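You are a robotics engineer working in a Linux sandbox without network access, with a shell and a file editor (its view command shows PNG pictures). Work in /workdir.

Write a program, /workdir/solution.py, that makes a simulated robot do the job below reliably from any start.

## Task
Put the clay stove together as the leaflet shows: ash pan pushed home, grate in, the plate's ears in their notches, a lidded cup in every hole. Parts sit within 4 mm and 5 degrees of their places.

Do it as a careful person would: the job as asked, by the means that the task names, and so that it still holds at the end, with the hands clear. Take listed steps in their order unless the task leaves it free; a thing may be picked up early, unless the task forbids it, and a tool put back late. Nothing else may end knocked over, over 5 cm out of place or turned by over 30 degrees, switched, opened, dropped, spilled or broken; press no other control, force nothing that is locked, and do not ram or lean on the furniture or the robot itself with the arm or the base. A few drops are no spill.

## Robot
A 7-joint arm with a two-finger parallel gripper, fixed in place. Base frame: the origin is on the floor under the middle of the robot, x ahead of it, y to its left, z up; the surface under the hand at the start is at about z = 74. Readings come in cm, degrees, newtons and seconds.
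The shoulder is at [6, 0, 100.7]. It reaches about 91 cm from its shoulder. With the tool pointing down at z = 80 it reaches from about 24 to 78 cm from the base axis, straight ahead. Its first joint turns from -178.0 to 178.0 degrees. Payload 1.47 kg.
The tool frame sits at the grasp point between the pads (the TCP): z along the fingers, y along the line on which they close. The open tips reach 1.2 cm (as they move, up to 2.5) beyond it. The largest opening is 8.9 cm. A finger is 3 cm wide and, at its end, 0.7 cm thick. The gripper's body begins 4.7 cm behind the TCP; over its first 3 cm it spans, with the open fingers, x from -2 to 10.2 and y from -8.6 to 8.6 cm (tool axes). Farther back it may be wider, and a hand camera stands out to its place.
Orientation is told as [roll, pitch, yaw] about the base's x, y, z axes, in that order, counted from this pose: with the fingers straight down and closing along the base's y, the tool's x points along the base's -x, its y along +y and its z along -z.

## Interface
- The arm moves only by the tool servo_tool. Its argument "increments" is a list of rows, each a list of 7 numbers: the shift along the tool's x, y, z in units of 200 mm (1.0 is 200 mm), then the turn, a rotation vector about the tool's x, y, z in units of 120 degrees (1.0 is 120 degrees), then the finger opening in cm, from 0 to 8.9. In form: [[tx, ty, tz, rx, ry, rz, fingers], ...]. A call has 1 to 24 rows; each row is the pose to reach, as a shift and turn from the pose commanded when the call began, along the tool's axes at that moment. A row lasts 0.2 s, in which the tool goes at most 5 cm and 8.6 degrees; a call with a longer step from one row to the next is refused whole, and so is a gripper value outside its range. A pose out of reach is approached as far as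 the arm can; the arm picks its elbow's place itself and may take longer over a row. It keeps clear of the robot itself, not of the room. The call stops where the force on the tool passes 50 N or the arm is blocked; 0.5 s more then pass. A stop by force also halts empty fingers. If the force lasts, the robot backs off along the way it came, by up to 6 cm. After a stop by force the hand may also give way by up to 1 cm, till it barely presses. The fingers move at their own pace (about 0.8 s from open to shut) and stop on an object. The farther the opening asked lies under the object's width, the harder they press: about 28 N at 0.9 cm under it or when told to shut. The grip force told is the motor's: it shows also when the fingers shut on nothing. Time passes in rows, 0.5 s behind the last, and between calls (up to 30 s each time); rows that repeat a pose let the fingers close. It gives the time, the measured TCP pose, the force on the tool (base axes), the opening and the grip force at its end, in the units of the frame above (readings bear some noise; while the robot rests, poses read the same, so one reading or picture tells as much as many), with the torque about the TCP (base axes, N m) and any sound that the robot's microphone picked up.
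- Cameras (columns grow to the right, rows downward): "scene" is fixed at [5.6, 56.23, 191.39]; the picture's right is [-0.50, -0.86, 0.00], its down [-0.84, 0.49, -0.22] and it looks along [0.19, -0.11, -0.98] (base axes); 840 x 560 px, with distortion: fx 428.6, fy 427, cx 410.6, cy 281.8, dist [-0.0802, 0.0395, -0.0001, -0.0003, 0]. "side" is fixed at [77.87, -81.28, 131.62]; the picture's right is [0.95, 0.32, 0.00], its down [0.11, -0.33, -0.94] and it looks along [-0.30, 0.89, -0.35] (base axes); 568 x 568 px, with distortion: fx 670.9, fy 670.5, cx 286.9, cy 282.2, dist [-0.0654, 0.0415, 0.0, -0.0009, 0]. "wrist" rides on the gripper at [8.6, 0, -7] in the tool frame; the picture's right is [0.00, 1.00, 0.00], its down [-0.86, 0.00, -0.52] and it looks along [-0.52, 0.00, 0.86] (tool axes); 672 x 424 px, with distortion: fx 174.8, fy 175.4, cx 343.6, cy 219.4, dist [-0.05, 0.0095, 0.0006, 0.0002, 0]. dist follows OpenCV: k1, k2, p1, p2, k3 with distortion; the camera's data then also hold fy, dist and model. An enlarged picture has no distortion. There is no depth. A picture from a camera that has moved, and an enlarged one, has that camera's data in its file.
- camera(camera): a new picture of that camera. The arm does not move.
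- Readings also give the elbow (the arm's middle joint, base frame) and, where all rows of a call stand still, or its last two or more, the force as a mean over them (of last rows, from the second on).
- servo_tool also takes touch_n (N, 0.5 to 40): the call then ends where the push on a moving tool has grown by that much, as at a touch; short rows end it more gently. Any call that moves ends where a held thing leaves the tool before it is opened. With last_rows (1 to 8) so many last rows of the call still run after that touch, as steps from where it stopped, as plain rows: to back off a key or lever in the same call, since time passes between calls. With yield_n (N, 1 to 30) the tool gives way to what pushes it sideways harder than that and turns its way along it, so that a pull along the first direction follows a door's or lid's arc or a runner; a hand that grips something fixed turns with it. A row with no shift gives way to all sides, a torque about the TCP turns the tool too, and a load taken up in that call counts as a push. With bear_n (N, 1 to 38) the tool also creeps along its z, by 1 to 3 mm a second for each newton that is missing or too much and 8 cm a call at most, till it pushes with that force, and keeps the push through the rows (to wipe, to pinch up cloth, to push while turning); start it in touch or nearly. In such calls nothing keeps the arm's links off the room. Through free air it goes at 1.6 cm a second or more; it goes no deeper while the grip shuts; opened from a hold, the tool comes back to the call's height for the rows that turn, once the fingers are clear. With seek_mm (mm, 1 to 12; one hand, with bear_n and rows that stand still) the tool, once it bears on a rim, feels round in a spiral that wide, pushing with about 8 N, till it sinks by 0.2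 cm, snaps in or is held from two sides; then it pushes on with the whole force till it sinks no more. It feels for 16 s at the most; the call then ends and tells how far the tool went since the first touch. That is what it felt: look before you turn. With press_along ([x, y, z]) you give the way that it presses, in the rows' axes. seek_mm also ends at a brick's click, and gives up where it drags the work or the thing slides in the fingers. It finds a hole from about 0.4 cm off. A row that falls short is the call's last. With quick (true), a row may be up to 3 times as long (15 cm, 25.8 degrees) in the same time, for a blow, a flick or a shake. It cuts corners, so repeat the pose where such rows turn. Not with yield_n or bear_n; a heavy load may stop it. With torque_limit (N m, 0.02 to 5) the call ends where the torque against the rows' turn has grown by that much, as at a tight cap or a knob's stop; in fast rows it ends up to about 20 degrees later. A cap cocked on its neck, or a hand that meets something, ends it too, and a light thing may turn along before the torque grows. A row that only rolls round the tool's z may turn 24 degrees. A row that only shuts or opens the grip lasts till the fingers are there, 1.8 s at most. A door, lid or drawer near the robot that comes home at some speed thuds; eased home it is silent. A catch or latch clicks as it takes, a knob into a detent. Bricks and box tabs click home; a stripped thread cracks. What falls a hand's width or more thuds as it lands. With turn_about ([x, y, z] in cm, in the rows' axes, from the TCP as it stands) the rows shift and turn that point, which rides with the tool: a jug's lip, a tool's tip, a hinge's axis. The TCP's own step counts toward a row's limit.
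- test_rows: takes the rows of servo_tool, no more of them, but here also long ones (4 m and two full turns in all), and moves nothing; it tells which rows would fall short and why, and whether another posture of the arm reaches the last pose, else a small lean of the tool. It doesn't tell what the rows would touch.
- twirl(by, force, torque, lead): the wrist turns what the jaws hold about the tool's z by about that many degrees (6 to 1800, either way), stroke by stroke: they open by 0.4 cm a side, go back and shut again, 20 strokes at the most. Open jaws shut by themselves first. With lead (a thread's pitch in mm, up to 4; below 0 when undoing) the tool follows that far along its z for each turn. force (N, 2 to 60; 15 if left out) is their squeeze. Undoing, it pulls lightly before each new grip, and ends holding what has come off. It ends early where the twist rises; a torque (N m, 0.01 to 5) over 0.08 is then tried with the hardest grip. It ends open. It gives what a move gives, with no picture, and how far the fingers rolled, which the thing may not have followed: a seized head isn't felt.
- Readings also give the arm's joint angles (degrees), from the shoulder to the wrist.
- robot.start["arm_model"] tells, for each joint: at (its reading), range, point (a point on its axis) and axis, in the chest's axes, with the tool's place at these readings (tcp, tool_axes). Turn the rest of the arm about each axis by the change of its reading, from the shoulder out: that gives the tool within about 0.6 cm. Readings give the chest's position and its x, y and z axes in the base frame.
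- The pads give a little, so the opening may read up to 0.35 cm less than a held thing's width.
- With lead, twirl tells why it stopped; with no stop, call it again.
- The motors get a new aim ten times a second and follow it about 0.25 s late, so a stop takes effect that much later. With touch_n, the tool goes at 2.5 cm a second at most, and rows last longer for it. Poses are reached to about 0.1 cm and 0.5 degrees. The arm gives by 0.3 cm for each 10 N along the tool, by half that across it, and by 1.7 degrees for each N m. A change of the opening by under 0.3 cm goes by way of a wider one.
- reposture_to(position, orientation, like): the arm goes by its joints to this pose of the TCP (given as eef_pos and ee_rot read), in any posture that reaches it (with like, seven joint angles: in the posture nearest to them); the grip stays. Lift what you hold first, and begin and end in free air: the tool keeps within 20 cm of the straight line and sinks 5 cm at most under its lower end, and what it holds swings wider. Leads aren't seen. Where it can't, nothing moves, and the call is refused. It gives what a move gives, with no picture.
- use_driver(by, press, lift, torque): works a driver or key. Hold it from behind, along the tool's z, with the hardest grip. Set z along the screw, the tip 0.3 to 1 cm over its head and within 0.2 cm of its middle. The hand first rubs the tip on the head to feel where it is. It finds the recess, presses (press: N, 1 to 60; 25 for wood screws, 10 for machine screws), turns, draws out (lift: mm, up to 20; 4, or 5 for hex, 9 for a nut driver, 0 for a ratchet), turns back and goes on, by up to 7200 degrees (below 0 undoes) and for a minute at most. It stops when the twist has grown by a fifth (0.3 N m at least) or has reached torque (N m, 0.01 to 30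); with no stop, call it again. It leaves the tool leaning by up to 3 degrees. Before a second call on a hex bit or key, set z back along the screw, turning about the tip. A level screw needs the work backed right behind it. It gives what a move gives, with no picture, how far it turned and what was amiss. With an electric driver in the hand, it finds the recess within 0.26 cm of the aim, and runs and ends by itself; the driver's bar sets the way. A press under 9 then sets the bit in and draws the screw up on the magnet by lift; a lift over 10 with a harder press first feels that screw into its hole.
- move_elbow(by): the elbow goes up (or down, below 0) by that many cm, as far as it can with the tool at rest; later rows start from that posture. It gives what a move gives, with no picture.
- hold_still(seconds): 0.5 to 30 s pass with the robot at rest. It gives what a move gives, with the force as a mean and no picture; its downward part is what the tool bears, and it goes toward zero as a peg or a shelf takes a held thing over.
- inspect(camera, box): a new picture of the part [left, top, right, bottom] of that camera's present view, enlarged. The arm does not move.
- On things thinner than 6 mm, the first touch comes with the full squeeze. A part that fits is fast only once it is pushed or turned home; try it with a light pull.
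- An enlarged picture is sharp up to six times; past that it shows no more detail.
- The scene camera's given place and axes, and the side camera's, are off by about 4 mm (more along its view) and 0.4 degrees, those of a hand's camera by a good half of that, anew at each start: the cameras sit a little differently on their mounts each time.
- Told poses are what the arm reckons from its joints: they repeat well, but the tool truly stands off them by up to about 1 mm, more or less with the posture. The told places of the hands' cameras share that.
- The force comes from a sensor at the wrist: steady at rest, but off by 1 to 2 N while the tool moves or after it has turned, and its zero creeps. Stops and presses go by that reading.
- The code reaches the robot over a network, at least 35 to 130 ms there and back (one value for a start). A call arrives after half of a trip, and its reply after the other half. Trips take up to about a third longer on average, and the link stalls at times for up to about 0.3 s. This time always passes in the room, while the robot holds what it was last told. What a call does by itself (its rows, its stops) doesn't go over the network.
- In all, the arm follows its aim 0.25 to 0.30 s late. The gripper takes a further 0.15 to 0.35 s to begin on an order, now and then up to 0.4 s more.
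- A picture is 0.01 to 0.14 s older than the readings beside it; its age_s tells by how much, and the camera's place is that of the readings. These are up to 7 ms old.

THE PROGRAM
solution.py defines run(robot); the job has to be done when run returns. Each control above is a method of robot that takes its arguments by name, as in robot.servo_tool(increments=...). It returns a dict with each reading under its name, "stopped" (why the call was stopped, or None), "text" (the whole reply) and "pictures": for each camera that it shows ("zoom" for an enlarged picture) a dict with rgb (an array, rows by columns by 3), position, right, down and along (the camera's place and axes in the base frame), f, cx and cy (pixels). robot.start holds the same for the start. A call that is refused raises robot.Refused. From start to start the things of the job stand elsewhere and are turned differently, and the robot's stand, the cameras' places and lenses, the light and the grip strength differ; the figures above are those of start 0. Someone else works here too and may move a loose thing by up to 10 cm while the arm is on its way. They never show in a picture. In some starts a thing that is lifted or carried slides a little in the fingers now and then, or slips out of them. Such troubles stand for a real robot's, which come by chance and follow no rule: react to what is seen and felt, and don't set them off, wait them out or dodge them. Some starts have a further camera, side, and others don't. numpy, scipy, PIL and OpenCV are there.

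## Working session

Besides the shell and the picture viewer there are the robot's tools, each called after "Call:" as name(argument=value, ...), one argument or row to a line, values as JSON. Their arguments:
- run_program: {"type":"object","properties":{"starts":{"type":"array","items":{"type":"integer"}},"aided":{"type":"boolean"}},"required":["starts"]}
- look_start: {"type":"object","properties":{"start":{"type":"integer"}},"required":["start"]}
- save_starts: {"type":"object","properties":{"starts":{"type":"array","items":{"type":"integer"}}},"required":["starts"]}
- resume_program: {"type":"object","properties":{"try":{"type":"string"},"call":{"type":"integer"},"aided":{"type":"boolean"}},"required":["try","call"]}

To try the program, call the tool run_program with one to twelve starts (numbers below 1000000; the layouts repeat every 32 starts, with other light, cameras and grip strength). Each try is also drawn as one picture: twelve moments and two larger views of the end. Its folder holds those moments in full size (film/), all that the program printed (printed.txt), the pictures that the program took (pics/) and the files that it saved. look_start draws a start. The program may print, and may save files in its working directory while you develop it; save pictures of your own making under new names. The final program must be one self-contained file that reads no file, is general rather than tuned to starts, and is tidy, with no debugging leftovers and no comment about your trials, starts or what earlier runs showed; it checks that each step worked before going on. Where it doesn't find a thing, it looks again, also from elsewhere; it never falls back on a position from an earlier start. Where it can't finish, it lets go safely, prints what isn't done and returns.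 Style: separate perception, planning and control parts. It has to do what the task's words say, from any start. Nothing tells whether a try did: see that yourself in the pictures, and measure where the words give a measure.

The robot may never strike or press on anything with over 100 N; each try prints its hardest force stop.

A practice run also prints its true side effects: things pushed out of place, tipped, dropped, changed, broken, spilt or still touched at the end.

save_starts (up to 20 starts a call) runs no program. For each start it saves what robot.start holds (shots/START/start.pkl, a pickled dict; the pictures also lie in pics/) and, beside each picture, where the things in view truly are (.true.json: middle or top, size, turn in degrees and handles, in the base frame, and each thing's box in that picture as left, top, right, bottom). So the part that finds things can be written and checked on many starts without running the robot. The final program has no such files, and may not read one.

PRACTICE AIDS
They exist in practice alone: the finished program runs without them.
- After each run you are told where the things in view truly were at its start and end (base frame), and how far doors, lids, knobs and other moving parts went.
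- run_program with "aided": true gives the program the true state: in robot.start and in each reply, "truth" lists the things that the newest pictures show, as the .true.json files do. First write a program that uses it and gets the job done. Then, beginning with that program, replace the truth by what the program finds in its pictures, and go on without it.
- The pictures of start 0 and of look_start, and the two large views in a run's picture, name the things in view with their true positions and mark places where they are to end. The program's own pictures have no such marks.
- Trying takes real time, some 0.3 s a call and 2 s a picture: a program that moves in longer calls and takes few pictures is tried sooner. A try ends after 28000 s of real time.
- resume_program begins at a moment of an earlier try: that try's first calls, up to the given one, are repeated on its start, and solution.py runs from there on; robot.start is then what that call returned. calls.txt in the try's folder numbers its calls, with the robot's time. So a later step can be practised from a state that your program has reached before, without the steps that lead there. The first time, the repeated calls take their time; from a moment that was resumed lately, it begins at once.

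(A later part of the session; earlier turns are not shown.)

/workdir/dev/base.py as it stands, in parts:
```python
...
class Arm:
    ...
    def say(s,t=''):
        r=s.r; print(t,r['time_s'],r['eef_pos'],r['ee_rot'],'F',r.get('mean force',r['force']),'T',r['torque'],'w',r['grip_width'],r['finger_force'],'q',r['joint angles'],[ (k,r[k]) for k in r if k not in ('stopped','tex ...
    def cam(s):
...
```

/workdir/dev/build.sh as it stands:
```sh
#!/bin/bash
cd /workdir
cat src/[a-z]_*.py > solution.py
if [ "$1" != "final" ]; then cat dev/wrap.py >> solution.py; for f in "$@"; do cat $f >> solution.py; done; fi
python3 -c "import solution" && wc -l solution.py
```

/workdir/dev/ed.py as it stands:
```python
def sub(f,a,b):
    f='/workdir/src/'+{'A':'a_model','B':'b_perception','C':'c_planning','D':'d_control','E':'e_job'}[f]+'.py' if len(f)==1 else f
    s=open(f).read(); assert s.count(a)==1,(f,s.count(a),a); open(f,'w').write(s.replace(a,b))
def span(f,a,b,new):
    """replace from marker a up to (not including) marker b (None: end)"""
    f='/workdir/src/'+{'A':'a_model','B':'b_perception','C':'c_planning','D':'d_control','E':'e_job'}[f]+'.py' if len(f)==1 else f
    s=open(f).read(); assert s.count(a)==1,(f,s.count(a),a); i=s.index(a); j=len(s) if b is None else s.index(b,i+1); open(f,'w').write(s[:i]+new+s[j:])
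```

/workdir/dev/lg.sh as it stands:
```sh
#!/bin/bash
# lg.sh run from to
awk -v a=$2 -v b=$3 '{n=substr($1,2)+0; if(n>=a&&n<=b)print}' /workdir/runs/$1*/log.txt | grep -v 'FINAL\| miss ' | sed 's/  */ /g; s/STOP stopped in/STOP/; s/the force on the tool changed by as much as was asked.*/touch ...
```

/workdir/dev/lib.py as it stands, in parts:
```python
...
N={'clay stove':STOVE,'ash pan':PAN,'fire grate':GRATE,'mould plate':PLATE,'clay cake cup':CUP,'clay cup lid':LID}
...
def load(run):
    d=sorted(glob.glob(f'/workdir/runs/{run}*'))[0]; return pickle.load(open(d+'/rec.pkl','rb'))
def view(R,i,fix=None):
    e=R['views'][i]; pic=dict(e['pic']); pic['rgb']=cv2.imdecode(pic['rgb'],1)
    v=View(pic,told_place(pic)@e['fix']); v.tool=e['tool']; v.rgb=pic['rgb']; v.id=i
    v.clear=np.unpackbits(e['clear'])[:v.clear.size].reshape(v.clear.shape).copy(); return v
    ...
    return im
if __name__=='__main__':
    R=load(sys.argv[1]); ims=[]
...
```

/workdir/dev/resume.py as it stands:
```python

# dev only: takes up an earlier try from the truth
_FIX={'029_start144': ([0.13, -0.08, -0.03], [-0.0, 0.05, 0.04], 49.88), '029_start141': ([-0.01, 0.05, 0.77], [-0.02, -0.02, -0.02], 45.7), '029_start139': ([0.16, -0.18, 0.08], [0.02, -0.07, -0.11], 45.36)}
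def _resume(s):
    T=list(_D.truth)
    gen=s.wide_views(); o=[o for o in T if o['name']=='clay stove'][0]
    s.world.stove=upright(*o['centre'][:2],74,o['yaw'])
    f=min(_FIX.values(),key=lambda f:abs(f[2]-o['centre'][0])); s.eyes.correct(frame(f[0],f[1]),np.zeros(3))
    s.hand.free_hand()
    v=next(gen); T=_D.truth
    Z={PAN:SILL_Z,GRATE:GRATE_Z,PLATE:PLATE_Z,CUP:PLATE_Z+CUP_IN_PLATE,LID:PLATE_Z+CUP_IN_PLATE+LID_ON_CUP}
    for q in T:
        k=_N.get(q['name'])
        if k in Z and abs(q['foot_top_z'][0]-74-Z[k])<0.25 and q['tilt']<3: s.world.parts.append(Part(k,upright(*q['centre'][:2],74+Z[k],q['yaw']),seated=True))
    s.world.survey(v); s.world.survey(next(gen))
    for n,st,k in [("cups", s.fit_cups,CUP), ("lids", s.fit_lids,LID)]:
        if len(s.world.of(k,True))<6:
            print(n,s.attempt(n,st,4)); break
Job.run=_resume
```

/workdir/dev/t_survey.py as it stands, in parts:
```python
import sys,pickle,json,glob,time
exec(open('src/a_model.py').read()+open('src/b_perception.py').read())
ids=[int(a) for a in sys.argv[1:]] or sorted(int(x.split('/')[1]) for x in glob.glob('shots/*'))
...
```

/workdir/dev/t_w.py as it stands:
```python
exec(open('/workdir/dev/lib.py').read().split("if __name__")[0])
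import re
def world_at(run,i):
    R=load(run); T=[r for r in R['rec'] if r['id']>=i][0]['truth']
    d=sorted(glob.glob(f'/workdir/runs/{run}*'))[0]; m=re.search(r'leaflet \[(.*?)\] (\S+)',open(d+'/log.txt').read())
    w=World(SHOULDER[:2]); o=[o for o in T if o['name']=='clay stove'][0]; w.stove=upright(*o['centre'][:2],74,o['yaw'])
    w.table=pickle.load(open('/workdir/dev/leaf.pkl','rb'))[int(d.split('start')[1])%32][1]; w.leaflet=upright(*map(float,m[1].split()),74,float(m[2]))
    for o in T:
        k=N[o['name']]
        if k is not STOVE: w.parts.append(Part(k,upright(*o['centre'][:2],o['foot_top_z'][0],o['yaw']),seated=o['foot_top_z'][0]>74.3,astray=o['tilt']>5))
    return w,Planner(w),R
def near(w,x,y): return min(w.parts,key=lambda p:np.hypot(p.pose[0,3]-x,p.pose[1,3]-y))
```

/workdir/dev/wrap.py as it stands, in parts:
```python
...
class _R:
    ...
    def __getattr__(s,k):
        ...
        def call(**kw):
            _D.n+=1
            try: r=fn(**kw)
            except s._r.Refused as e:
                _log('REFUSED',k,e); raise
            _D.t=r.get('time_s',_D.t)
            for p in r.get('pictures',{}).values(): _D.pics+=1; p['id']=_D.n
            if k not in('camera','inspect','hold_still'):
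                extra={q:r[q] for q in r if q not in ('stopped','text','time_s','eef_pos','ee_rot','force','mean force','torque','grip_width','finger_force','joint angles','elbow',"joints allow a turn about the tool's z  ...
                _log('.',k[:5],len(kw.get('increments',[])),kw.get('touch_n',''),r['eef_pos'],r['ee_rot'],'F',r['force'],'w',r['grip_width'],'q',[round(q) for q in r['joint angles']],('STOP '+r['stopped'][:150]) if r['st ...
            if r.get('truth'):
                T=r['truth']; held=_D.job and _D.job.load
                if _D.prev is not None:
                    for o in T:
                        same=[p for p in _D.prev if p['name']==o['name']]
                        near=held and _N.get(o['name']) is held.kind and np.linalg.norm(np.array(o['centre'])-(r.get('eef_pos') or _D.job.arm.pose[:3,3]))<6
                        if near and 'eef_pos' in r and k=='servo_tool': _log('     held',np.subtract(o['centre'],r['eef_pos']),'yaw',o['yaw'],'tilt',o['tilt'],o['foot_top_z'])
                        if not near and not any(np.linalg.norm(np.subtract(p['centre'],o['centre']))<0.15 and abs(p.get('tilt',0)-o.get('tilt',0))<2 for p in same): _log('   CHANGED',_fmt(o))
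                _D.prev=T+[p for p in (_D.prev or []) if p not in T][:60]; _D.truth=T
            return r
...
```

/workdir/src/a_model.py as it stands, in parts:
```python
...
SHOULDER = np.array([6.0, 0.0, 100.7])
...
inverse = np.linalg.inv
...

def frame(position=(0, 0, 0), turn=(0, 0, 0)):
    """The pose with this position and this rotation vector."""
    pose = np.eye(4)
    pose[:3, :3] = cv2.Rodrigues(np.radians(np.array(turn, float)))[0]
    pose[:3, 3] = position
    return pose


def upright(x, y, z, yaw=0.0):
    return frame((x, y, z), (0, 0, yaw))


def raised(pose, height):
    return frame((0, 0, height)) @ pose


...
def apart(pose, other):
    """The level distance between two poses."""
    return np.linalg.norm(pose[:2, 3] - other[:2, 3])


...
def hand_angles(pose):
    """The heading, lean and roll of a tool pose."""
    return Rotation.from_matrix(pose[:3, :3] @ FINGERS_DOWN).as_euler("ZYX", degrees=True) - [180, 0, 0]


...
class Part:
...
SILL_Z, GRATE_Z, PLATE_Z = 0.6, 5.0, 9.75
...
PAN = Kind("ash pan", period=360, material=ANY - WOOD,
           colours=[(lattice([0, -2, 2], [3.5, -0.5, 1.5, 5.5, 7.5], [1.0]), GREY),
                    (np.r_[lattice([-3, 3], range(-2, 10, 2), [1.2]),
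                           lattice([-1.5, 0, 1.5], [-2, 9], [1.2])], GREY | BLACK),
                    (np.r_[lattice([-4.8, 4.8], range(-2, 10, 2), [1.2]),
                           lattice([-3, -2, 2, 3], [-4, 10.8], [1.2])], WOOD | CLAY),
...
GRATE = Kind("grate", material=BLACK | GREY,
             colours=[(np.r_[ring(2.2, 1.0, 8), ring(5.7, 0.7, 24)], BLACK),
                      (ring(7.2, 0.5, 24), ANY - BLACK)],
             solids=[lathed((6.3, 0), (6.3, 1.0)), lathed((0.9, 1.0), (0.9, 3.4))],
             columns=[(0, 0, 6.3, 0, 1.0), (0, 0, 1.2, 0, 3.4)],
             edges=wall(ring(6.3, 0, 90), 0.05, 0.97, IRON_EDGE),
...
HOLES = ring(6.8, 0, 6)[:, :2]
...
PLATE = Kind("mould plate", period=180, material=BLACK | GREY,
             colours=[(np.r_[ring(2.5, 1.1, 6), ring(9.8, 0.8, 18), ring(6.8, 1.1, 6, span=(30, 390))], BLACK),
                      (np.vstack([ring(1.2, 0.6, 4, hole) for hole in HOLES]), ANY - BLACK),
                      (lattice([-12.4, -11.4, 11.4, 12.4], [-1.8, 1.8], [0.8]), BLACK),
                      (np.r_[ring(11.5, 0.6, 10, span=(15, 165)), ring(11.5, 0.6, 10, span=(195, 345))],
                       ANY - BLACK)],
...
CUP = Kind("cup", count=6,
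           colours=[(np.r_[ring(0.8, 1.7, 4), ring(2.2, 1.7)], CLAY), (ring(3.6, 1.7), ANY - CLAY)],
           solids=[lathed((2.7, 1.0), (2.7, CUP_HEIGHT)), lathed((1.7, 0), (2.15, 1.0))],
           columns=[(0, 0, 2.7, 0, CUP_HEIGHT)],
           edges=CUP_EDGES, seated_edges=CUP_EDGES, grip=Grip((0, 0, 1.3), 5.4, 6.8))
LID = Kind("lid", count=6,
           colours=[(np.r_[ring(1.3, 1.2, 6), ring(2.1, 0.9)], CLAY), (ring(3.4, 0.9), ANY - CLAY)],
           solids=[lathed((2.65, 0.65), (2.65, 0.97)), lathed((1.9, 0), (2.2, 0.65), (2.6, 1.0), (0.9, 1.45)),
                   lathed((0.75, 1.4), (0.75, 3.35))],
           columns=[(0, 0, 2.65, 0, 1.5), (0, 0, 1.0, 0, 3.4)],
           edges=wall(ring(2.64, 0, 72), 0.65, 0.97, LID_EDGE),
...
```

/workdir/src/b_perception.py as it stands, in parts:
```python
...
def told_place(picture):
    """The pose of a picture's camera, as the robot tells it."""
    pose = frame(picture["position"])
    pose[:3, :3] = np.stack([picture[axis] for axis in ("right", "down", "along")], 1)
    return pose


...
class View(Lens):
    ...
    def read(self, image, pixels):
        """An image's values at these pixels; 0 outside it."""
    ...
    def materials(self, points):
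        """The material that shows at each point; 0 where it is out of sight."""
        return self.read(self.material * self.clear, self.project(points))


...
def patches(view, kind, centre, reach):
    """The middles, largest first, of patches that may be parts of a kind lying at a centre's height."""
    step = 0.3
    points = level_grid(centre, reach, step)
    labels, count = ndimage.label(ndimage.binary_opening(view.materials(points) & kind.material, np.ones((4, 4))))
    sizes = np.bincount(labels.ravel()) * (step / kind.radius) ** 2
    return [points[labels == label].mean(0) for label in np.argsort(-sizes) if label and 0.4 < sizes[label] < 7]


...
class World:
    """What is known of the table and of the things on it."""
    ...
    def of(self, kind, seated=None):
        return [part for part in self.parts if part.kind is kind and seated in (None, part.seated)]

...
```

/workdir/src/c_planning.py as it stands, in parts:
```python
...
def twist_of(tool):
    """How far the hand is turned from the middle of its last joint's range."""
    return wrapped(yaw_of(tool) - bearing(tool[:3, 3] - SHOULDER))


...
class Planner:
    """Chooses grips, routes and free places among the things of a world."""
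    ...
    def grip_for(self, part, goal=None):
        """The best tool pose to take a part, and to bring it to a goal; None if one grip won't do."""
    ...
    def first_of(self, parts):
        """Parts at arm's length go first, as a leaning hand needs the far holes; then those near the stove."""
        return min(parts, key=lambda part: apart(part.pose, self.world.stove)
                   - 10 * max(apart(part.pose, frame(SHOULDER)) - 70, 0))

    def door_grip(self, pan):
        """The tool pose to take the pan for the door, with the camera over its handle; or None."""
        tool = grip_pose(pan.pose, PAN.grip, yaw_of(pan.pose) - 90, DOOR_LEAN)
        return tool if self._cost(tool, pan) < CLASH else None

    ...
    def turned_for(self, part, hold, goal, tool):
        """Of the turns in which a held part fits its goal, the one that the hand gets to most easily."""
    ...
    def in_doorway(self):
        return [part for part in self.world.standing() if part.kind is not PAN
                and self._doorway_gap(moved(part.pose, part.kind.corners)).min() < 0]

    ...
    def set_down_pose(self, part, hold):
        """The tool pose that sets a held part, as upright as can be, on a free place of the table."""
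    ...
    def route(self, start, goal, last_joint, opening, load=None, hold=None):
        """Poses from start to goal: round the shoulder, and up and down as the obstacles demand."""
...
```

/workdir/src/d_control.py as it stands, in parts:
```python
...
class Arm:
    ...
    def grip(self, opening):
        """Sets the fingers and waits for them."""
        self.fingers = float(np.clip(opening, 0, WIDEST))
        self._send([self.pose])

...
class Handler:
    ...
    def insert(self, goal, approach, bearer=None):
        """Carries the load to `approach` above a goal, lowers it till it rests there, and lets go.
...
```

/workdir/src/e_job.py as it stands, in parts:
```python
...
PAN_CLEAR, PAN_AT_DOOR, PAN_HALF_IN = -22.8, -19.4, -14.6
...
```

```bash
cd /workdir; dev/lg.sh 031 140 150 200 | grep -v "held\|world pic"; dev/lg.sh 030 226 234 200 | grep "measure"; python3 dev/lib.py 031 147 150
```

```text
[140 669] . servo 1 [41.39,33.55,87.42] [0.1,0.9,140.7] F [0.3,-0.1,-0.3] w 6.8 q [35,10,10,121,-3,49,86] 
[141 671] . servo 5 [41.38,33.51,92.33] [0.0,0.9,140.7] F [0.4,-0.2,-0.4] w 6.8 q [34,6,10,117,-2,57,85] 
[143 672] measure pic 143 cup [41.37 33.66 83.91] yaw -24.4 tilt 0.1 share 1.00 moved [-0.03 0.04 0.09] err [-0.13 0.26 0.01] dyaw 0.0 true tilt 0
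[143 672] > look_over cup
[144 674] . servo 6 [45.74,38.82,98.55] [0.1,0.0,144.5] F [0.6,-0.4,0.2] w 8.87 q [35,16,10,94,-3,71,82] 
[147 680] . servo 22 [45.66,38.85,98.6] [0.0,-0.1,-69.6] F [0.5,0.2,-0.9] w 8.87 q [21,18,27,94,-8,71,-60] 
[148 682] . servo 3 [45.71,38.74,98.55] [-0.2,0.4,-55.5] F [1.2,0.1,-0.9] w 8.87 q [20,18,29,94,-9,71,-74] 
[150 683] measure pic 146 150 cup [49.99 44.14 84.36] yaw 21.0 tilt 5.7 share 0.52 moved [0.2 0.11 0.44] err [-0.02 -0.08 0.45] dyaw 0.0 true tilt 0
[150 683] measure pic 146 150 cup [52.35 37.85 84.52] yaw -23.2 tilt 2.8 share 0.50 moved [-0.01 -0.14 0.6 ] err [-0.17 0. 0.62] dyaw 0.0 true tilt 0
[150 683] measure pic 146 150 cup [43.32 44.84 84.36] yaw -54.5 tilt 2.3 share 0.61 moved [ 0.2 -0.51 0.44] err [ 0.03 -0.31 0.46] dyaw 0.0 true tilt 0
[150 683] measure pic 146 150 cup [48.05 32.73 84.46] yaw 20.9 tilt 2.8 share 0.40 moved [0. 0.44 0.54] err [-0.1 0.21 0.56] dyaw 0.0 true tilt 0
[150 683] measure pic 146 150 cup [39.06 39.8 84.47] yaw -23.7 tilt 2.9 share 0.46 moved [0.4 0.04 0.55] err [0.18 0.06 0.57] dyaw 0.0 true tilt 0
[150 683] measure pic 146 150 cup [41.53 33.51 84.38] yaw -22.7 tilt 4.4 share 0.52 moved [ 0.17 -0.15 0.46] err [0.05 0.2 0.47] dyaw 0.0 true tilt 0
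[150 683] SETBACK a cup has come out of its place
[150 683] > recover
[150 683] > free_hand
[226 1324] measure pic 226 cup [43.24 15.14 83.99] yaw 105.5 tilt 0.8 share 0.99 moved [0.01 0.1 0.11] err [0.05 0.13 0.09] dyaw 0.0 true tilt 0
[234 1339] measure pic 230 234 cup [53.61 8.96 83.54] yaw -31.0 tilt 2.2 share 0.43 moved [ 0.1 -0.02 -0.38] err [-0.03 -0.14 -0.36] dyaw 0.0 true tilt 0
[234 1339] measure pic 230 234 cup [46.59 21.02 83.5 ] yaw 111.0 tilt 2.9 share 0.53 moved [ 0.03 -0.01 -0.42] err [-0.17 0.11 -0.4 ] dyaw 0.0 true tilt 0
[234 1339] measure pic 230 234 cup [56.88 14.95 83.64] yaw -119.8 tilt 2.0 share 0.49 moved [ 0.09 -0. -0.28] err [ 0.12 -0.04 -0.26] dyaw 0.0 true tilt 0
[234 1339] measure pic 230 234 cup [53.43 21.21 83.68] yaw -157.1 tilt 5.3 share 0.50 moved [-0.01 -0.01 -0.24] err [ 0.06 0.2 -0.22] dyaw 0.0 true tilt 0
[234 1339] measure pic 230 234 cup [46.4 8.88 83.54] yaw 30.1 tilt 6.5 share 0.43 moved [-0.41 -0.12 -0.39] err [-0.17 -0.2 -0.37] dyaw 0.0 true tilt 0
[234 1339] measure pic 230 234 cup [43.01 15. 83.63] yaw 105.5 tilt 2.1 share 0.56 moved [-0.23 -0.14 -0.29] err [-0.22 -0.03 -0.27] dyaw 0.0 true tilt 0Traceback (most recent call last):
  File "/workdir/dev/lib.py", line 28, in <module>
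    v=view(R,i); im=draw(v,None,None)
  File "/workdir/dev/lib.py", line 10, in view
    e=R['views'][i]; pic=dict(e['pic']); pic['rgb']=cv2.imdecode(pic['rgb'],1)
      ~~~~~~~~~~^^^
KeyError: 147
```

View /workdir/view/m.jpg

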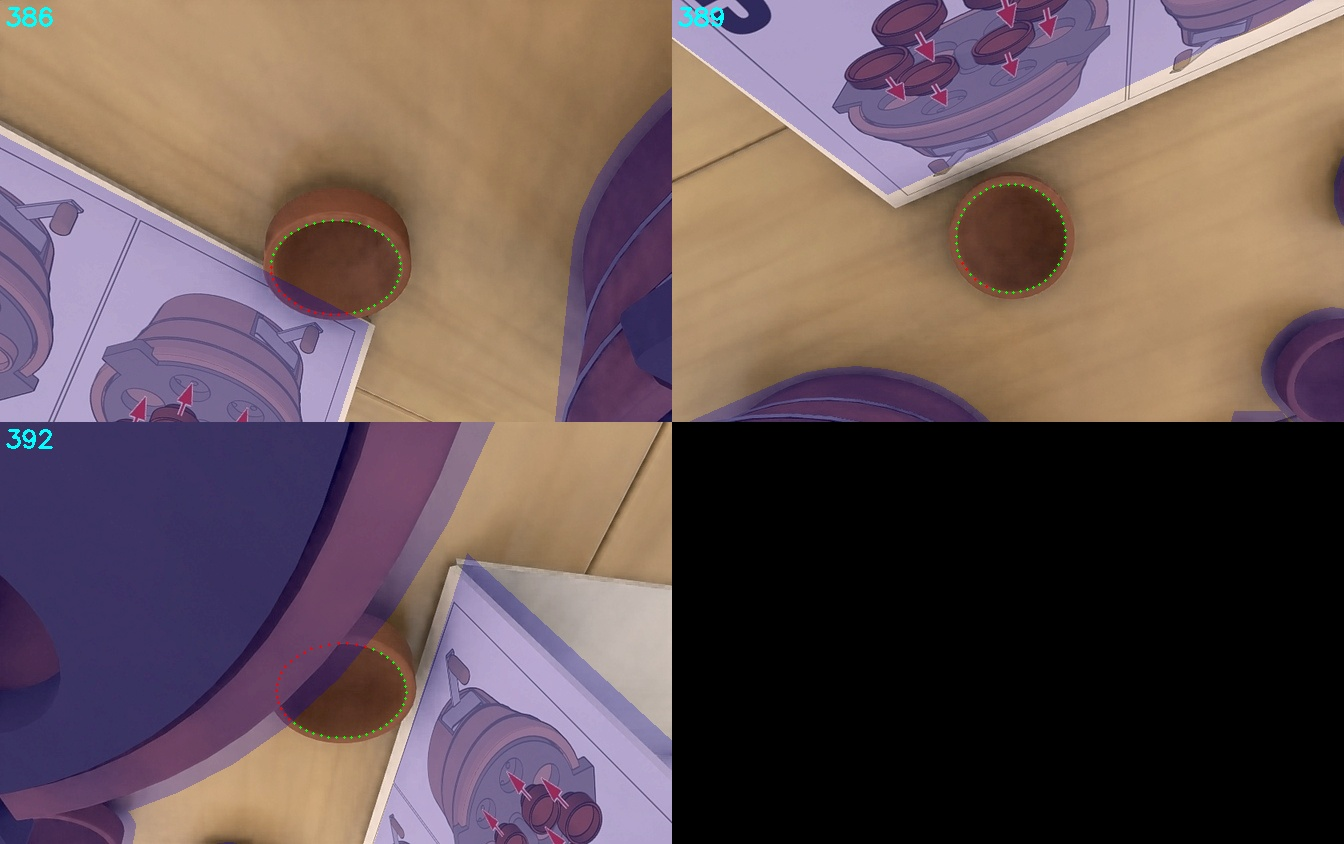

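```bash
cd /workdir; grep -n "_FIX" dev/resume.py | cut -c1-330; grep -h calibrate runs/029_start14[14]/log.txt runs/029_start139/log.txt | cut -c1-160; grep -h "measure pic.*stove" runs/031*/log.txt | head -2 | cut -c1-200;  grep -h "measure pic.*stove" runs/029_start141/log.txt | tail -5 | head -2 | cut -c1-200; grep -h "measure pic [0-9]* [0-9]* cup" runs/026*/log.txt runs/029_start140/log.txt | tail -8 | cut -c1-200
```

```text
3:_FIX={'029_start144': ([0.13, -0.08, -0.03], [-0.0, 0.05, 0.04], 49.88), '029_start141': ([-0.01, 0.05, 0.77], [-0.02, -0.02, -0.02], 45.7), '029_start139': ([0.16, -0.18, 0.08], [0.02, -0.07, -0.11], 45.36)}
8:    f=min(_FIX.values(),key=lambda f:abs(f[2]-o['centre'][0])); s.eyes.correct(frame(f[0],f[1]),np.zeros(3))
[20 42]   calibrate [-0.01  0.05  0.77] [-0.02 -0.02 -0.02] [45.7  38.76 74.  ] yaw -38.68 share 0.91 err [-0.   -0.04  0.  ] dyaw -0.7 true tilt 0
[17 31]   calibrate [ 0.13 -0.08 -0.03] [-0.    0.05  0.04] [49.88 15.01 74.01] yaw -90.11 share 0.85 err [-0.12  0.01  0.01] dyaw -0.1 true tilt 0
[20 41]   calibrate [ 0.16 -0.18  0.08] [ 0.02 -0.07 -0.11] [45.36 40.9  74.01] yaw -43.79 share 0.84 err [0.06 0.   0.01] dyaw 0.2 true tilt 0
[157 691]   measure pic 157 stove [45.43 38.63 74.01] yaw -38.7 tilt 0.0 share 0.85 moved [-0.27 -0.17  0.01] err [-0.27 -0.17  0.01] dyaw -0.7 true tilt 0
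[289 947]   measure pic 289 stove [45.41 38.63 74.01] yaw -38.6 tilt 0.0 share 0.87 moved [-0.29 -0.17  0.01] err [-0.29 -0.17  0.01] dyaw -0.6 true tilt 0
[410 706]   measure pic 410 stove [40.89 41.38 74.  ] yaw -28.6 tilt 0.0 share 0.97 moved [ 0.    0.24 -0.  ] err [-0.01 -0.02 -0.  ] dyaw -0.6 true tilt 0
[410 706]   measure pic 410 stove [40.89 41.38 74.  ] yaw -28.6 tilt 0.0 share 0.97 moved [ 0.    0.24 -0.  ] err [-0.01 -0.02 -0.  ] dyaw -0.6 true tilt 0
[105 574]    measure pic 101 105 cup [41.34 40.77 83.58] yaw 29.3 tilt 2.8 share 0.56 moved [-0.14 -0.19 -0.34] err [-0.01 -0.02 -0.32] dyaw 0.0 true tilt 0
[105 574]    measure pic 101 105 cup [34.7  42.58 83.68] yaw 104.5 tilt 1.7 share 0.67 moved [-0.11 -0.13 -0.24] err [-0.16  0.08 -0.22] dyaw 0.0 true tilt 0
[387 618]    measure pic 383 387 cup [42.94 53.05 83.97] yaw 12.5 tilt 1.6 share 0.74 moved [-0.    0.    0.04] err [-0.03 -0.03  0.07] dyaw 0.0 true tilt 0
[387 618]    measure pic 383 387 cup [36.43 55.   83.95] yaw 72.9 tilt 1.6 share 0.76 moved [ 0.05 -0.07  0.01] err [ 0.05 -0.07  0.05] dyaw 0.0 true tilt 0
[387 618]    measure pic 383 387 cup [44.45 46.52 83.96] yaw 72.5 tilt 2.0 share 0.69 moved [-0.03 -0.02  0.02] err [-0.01  0.01  0.06] dyaw 0.0 true tilt 0
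[387 618]    measure pic 383 387 cup [31.43 50.48 84.  ] yaw -48.1 tilt 1.0 share 0.72 moved [-0.03 -0.03  0.07] err [-0.04 -0.02  0.1 ] dyaw 0.0 true tilt 0
[387 618]    measure pic 383 387 cup [39.61 41.87 84.  ] yaw 27.6 tilt 1.1 share 0.69 moved [ 0.05 -0.01  0.06] err [-0.02 -0.04  0.1 ] dyaw 0.0 true tilt 0
[387 618]    measure pic 383 387 cup [33.05 43.71 83.94] yaw 103.3 tilt 0.1 share 0.77 moved [ 0.02 -0.04  0.01] err [-0.05  0.01  0.04] dyaw 0.0 true tilt 0
```

```bash
cd /workdir; grep "calibrate" runs/*/log.txt | sed 's/runs.//; s/.log.txt.*calibrate//' | cut -c1-70 | sort -t_ -k2,2 -s | awk -F'[_ ]' '{c[$2]++; l[$2]=l[$2] "\n" $0} END{n=0; for(k in c) if(c[k]>1 && n++<4) print l[k]}'; python3 - <<'E'
exec(open('/workdir/dev/t_w.py').read())
for r in ('029_start141','031'):
    R=load(r); i=sorted(R['views'])[5]; e=R['views'][i]; print(r,i,(inverse(e['tool'])@told_place(e['pic']))[:3,3],e['fix'][:3,3])
E
```

```text
014_start24 [ 0.22 -0.14 -0.2 ] [-0.09 -0.15 -0.19] [ 42.56 -12.84  73
016_start24 [ 0.23 -0.14 -0.21] [-0.1  -0.14 -0.21] [ 42.56 -12.84  73

020_start2 [-0.1   0.    0.05] [-0.12  0.09  0.06] [50.01 19.99 74.01]
019_start2 [-0.21  0.02  0.04] [-0.05  0.07  0.11] [50.   19.89 74.01]

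019_start4 [ 0.04 -0.04  0.13] [-0.16  0.15  0.1 ] [31.65 45.91 74.02]
020_start4 [ 0.12 -0.    0.2 ] [-0.24  0.02 -0.01] [31.72 45.91 74.01]

019_start7 [-0.27 -0.06 -0.24] [-0.24 -0.23  0.01] [42.36 49.58 74.  ]
020_start7 [-0.31  0.02 -0.24] [-0.16 -0.33 -0.06] [42.42 49.47 74.  ]
029_start141 23 [ 8.59 -0.1  -7.09] [ 0.12 -0.02  0.74]
031 21 [ 8.49 -0.06 -7.11] [-0.03  0.01  0.79]
```

```bash
cd /workdir; cat > dev/acc.py <<'E'
import sys,glob,re,numpy as np
np.set_printoptions(precision=2,suppress=True,linewidth=170)
H=np.array([(6.8*np.cos(a),6.8*np.sin(a)) for a in np.radians(np.arange(30,360,60))])
E={k:[] for k in ['pan','grate','plate','plate yaw','cup/stove','cup/plate','lid/stove','lid/plate','lid/cup','runmax']}
for pat in sys.argv[1:]:
  for d in sorted(glob.glob(f'/workdir/runs/{pat}*')):
    if 'put together' not in open(d+'/printed.txt').read(): continue
    P={}
    for m in re.finditer(r'FINAL (.*?) \[(.*?)\] (\S+) (\S+)',open(d+'/log.txt').read()): P.setdefault(m[1],[]).append((*np.array(m[2].split(),float)[:2],float(m[3])))
    P={k:np.array(v) for k,v in P.items()}
    if len(P)<6: continue
    pl=P['mould plate'][0]; y=np.radians((pl[2]+90)%180-90); HP=H@np.array([[np.cos(y),np.sin(y)],[-np.sin(y),np.cos(y)]])+pl[:2]
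    d2=lambda A,B: np.linalg.norm(A[:,None,:2]-B[None,:,:2],axis=2).min(1)
    c,l=P['clay cake cup'],P['clay cup lid']
    E['pan']+=[np.hypot(P['ash pan'][0,0],P['ash pan'][0,1]+5.5)]; E['grate']+=[np.hypot(*P['fire grate'][0,:2])]; E['plate']+=[np.hypot(*pl[:2])]; E['plate yaw']+=[abs(np.degrees(y))]
    for k,v in (('cup/stove',d2(c,H)),('cup/plate',d2(c,HP)),('lid/stove',d2(l,H)),('lid/plate',d2(l,HP)),('lid/cup',d2(l,c))): E[k]+=list(v)
    E['runmax']+=[d2(l,H).max()]
for k,v in E.items(): print(k,len(v),'rms %.3f'%np.sqrt(np.mean(np.square(v))),np.percentile(v,[50,90,99,100]))
E
python3 dev/acc.py 024 025 029
```

```text
pan 22 rms 0.098 [0.1  0.13 0.18 0.19]
grate 22 rms 0.116 [0.12 0.14 0.14 0.14]
plate 22 rms 0.113 [0.1  0.14 0.2  0.22]
plate yaw 22 rms 0.302 [0. 0. 1. 1.]
cup/stove 132 rms 0.151 [0.13 0.22 0.33 0.37]
cup/plate 132 rms 0.100 [0.1  0.15 0.17 0.19]
lid/stove 132 rms 0.158 [0.13 0.24 0.32 0.39]
lid/plate 132 rms 0.112 [0.1  0.17 0.22 0.23]
lid/cup 132 rms 0.092 [0.1  0.14 0.2  0.22]
runmax 22 rms 0.234 [0.22 0.31 0.37 0.39]
```

```bash
cd /workdir; dev/build.sh final; awk 'length>120{print FILENAME": "FNR": "length}' solution.py; python3 - <<'E'
import ast,re,collections
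s=open('/workdir/solution.py').read(); t=ast.parse(s)
names=collections.Counter(re.findall(r'[A-Za-z_]\w*',re.sub(r'""".*?"""|#.*?\n','\n',s,flags=re.S)))
defs=set()
for n in ast.walk(t):
    if isinstance(n,(ast.FunctionDef,ast.ClassDef)): defs.add(n.name)
    if isinstance(n,ast.Name) and isinstance(n.ctx,ast.Store): defs.add(n.id)
    if isinstance(n,ast.Attribute) and isinstance(n.ctx,ast.Store): defs.add(n.attr)
    if isinstance(n,ast.alias): defs.add(n.asname or n.name)
print([d for d in defs if names[d]<2])
for f in ast.walk(t):
    if isinstance(f,ast.FunctionDef):
        load={n.id for n in ast.walk(f) if isinstance(n,ast.Name) and isinstance(n.ctx,ast.Load)}
        st={n.id for n in ast.walk(f) if isinstance(n,ast.Name) and isinstance(n.ctx,ast.Store)}|{a.arg for a in f.args.args}
        u=st-load-{'_'}
        if u: print(f.name,u)
print(max((f.end_lineno-f.lineno,f.name) for f in ast.walk(t) if isinstance(f,ast.FunctionDef)))
print(re.findall(r'\n\n\n\n.{30}',s), re.findall(r'[^\n]\n\n# ====.{5}',s))
E
cat dev/t_plan.py | head -30
```

```text
1799 solution.py
[]
patches {'count'}
(33, 'fit_silhouette')
['\n\n\n\n# ============================'] ['p\n\n# =========']
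import sys,pickle,json,glob,time
exec(''.join(open(f).read() for f in sorted(glob.glob('src/[a-d]_*.py'))))
np.set_printoptions(precision=1,suppress=True,linewidth=150)
N={'ash pan':PAN,'fire grate':GRATE,'mould plate':PLATE,'clay cake cup':CUP,'clay cup lid':LID}
import os
LF=pickle.load(open('dev/leaf.pkl','rb')) if os.path.exists('dev/leaf.pkl') else {}
for i in [int(a) for a in sys.argv[1:]] or range(32):
    T=json.load(open(f'shots/{i}/pics/000_scene.true.json'))['things']
    for f in glob.glob(f'shots/{i}/pics/*.true.json')+glob.glob(f'shots/{i+32}/pics/*.true.json'):
        for o in json.load(open(f))['things']:
            if o['name'] in N and not any(np.linalg.norm(np.subtract(o['centre'],q['centre']))<3 for q in T): T.append(o)
    w=World(np.array([6,0]))
    if i not in LF:
        s=pickle.load(open(f'shots/{i}/start.pkl','rb')); w.survey(View(s['pictures']['scene'],np.eye(4))); w.shift(np.array(T[0]['centre'])-w.stove[:3,3]); LF[i]=(w.leaflet,w.table); pickle.dump(LF,open('dev/leaf.pkl','wb'))
    w.leaflet,w.table=LF[i]; w.stove=upright(*T[0]['centre'][:2],74,T[0]['yaw'])
    w.parts=[Part(N[o['name']],upright(*o['centre'][:2],74,o['yaw'])) for o in T[1:]]
    P=Planner(w); out=[]; t0=time.time()
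    def show(p,t,tag):
        if t is None: out.append(tag+':NONE'); return
        a=grip_pose(p.pose,p.kind.grip,t.heading,t.lean); g=[P.clearance(moved(x,hand_points(p.kind.grip.opening)),p).min() for x in (a,t.release)]
        r=P.route(a,raised(t.release,5.5 if p.kind is PAN else 3.5),-twist_of(a),p.kind.grip.width,p,inverse(a)@p.pose); wd=[wrist_distance(x) for x in r]
        fl=('' if not t.lean else 'L%d'%t.lean)+(' gap%.1f/%.1f'%tuple(g) if min(g)<1.0 else '')+(' tw%.0f/%.0f'%(twist_of(a),twist_of(t.release)) if max(abs(twist_of(a)),abs(twist_of(t.release)))>130 else '')+(' WD%.1f/%.1f'%(min(wd),max(wd)) if max(wd)>63.5 or min(wd)<15 else '')+(' Z%.0f'%max(x[2,3] for x in r) if max(x[2,3] for x in r)>97 else '')
        out.append(tag+(':'+fl if fl else ''))
    for p in P.in_doorway():
        g=P.free_place(p); show(p,P.transfer(p,g,True),'aside-%s%.0f'%(p.kind.name,apart(g,p.pose))); p.pose=g
    p=w.of(PAN)[0]; g=w.stove@upright(0,-22.8,.4); t=P.pan_transfer(p,g)
    if t is None:
        f=raised(g,-.4); show(p,P.transfer(p,f),'restage%.0f'%apart(f,p.pose)); p.pose=f; t=P.pan_transfer(p,g)
    show(p,t,'pan'); p.pose=w.stove@upright(0,-5.5,.4); p.seated=True
    holes = sorted(HOLES, key=lambda hole: -apart(w.stove @ upright(*hole, 0), frame(SHOULDER)))
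```

```bash
cd /workdir; python3 - <<'E'
import pickle,glob,json,numpy as np
v=[]
for d in glob.glob('shots/*'):
    s=pickle.load(open(d+'/start.pkl','rb')); T=json.load(open(d+'/pics/000_scene.true.json'))['things']
    v.append([*s['chest position'],*s['arm_model']['point'][1],min(o['foot_top_z'][0] for o in T),max(o['foot_top_z'][0] for o in T),*s['pictures']['scene']['position'],*s['eef_pos']])
v=np.array(v); np.set_printoptions(precision=2,suppress=True,linewidth=170); print(len(v)); print(v.min(0)); print(v.max(0))
import sys; sys.path.insert(0,'/workdir/dev')
from ed import *
sub('B','labels, count = ndimage.label(ndimage.binary_opening(view.materials(points) & kind.material, np.ones((4, 4))))','labels = ndimage.label(ndimage.binary_opening(view.materials(points) & kind.material, np.ones((4, 4))))[0]')
for f in sorted(glob.glob('src/[b-e]_*.py')):
    s=open(f).read(); open(f,'w').write('\n\n'+s.strip('\n')+'\n')
s=open('src/a_model.py').read(); open('src/a_model.py','w').write(s.strip('\n')+'\n')
E
cat > dev/t_plan.py <<'E'
exec(open('/workdir/dev/lib.py').read().split("if __name__")[0])
LF=pickle.load(open('dev/leaf.pkl','rb'))
for i in [int(a) for a in sys.argv[1:]] or range(32):
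    T=json.load(open(f'shots/{i}/pics/000_scene.true.json'))['things']
    for f in glob.glob(f'shots/{i}/pics/*.true.json')+glob.glob(f'shots/{i+32}/pics/*.true.json'):
        for o in json.load(open(f))['things']:
            if o['name'] in N and not any(np.linalg.norm(np.subtract(o['centre'],q['centre']))<3 for q in T): T.append(o)
    w=World(np.array([6,0])); w.leaflet,w.table=LF[i]; w.stove=upright(*T[0]['centre'][:2],74,T[0]['yaw'])
    w.parts=[Part(N[o['name']],upright(*o['centre'][:2],74,o['yaw'])) for o in T[1:]]
    P=Planner(w); out=[]
    def aside(p,tag):
        t=P.grip_for(p)
        if t is None: out.append(tag+p.kind.name+' NONE'); return
        h=inverse(t)@p.pose; r=P.set_down_pose(p,h); out.append('%s-%s L%.0f d%.0f'%(tag,p.kind.name,hand_angles(t)[1],apart(r,t))); p.pose=r@h
    while P.in_doorway(): aside(P.in_doorway()[0],'door')
    p=w.of(PAN)[0]
    if P.door_grip(p) is None: out.append('restage'+('' if P.grip_for(p,w.stove@upright(0,PAN_CLEAR,0)) is not None else ' NONE'))
    p.pose=w.stove@upright(0,-5.5,.6); p.seated=True
    holes=sorted(HOLES,key=lambda hole:-apart(w.stove@upright(*hole,0),frame(SHOULDER)))
    for k,g in [(GRATE,raised(w.stove,GRATE_Z)),(PLATE,raised(w.stove,PLATE_Z))]+[(CUP,w.stove@upright(*h,9.92)) for h in holes]+[(LID,w.stove@upright(*h,11.68)) for h in holes]:
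        p=P.first_of(w.of(k,False)); t=P.grip_for(p,g)
        if t is None: aside(p,'far'); t=P.grip_for(p,g)
        if t is None: out.append(k.name+' NONE')
        else:
            h=inverse(t)@p.pose; r=P.route(t,raised(P.turned_for(p,h,g,t)@inverse(h),3.5),-twist_of(t),k.grip.width,p,h); z=max(x[2,3] for x in r)
            if abs(hand_angles(t)[1])>15 or z>98: out.append('%s L%.0f z%.0f'%(k.name[-5:],hand_angles(t)[1],z))
        p.pose=g; p.seated=True
    print(i,len(w.parts),', '.join(out),flush=True)
E
(python3 dev/t_plan.py $(seq 0 15) > /tmp/a.txt 2>&1 &  python3 dev/t_plan.py $(seq 16 31) > /tmp/b.txt 2>&1; wait); cat /tmp/a.txt /tmp/b.txt
```

```text
76
[ -0.03  -0.02 100.67   6.     0.     0.    74.    74.   -13.03 -67.44 185.85   8.88 -50.83 101.96]
[  0.02   0.03 100.73   6.     0.     0.    74.    74.    82.09  75.92 230.42  47.77  41.62 112.95]
0 15 door-lid L10 d28, cup L38 z92
1 15 door-lid L0 d4, plate L38 z92, cup L38 z91
2 15 door-lid L0 d25, plate L30 z92
3 15 door-grate L0 d12, door-lid L10 d17, restage, plate L30 z92
4 15 door-lid L0 d29, plate L30 z92
5 15 door-lid L0 d14
6 15 door-grate L0 d9, door-lid L10 d38, restage, plate L38 z92
7 15 door-lid L0 d11, door-lid L0 d18, restage, plate L38 z92, cup L20 z91
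8 15 door-lid L10 d17, plate L38 z92
9 15 door-cup L0 d6, door-lid L0 d24, plate L38 z92
10 15 door-cup L0 d28
11 15 door-grate L0 d19, plate L30 z92, cup L38 z91
12 15 door-cup L0 d24, door-lid L0 d3, restage, plate L30 z92
13 15 door-lid L0 d10, plate L30 z92, cup L30 z91, cup L20 z92
14 15 door-lid L0 d25, plate L38 z92
15 15 door-lid L0 d22, plate L38 z92
16 15 door-lid L0 d8, plate L30 z92
17 15 door-lid L0 d14, plate L20 z92
18 15 door-grate L0 d9, door-lid L0 d22, plate L38 z92, cup L20 z91
19 15 door-cup L0 d18, door-lid L0 d36, plate L20 z92, cup L30 z91
20 15 plate L38 z92
21 15 door-lid L10 d20, door-lid L0 d34
22 15 door-lid L0 d24, plate L30 z92
23 15 plate L38 z92
24 15 door-cup L38 d24, door-lid L0 d25
25 15 door-lid L0 d28, plate L30 z92
26 15 door-lid L0 d4, cup L30 z91, cup L20 z92
27 15 door-grate L0 d8, door-lid L0 d23, plate L30 z92, lid L20 z94
28 15 door-lid L-10 d16
29 15 door-lid L0 d27
30 15 door-lid L0 d4, door-lid L0 d22, plate L38 z92
31 15 door-lid L0 d25, cup L30 z93
```

```bash
cd /workdir; dev/build.sh
```

```text
1908 solution.py
```

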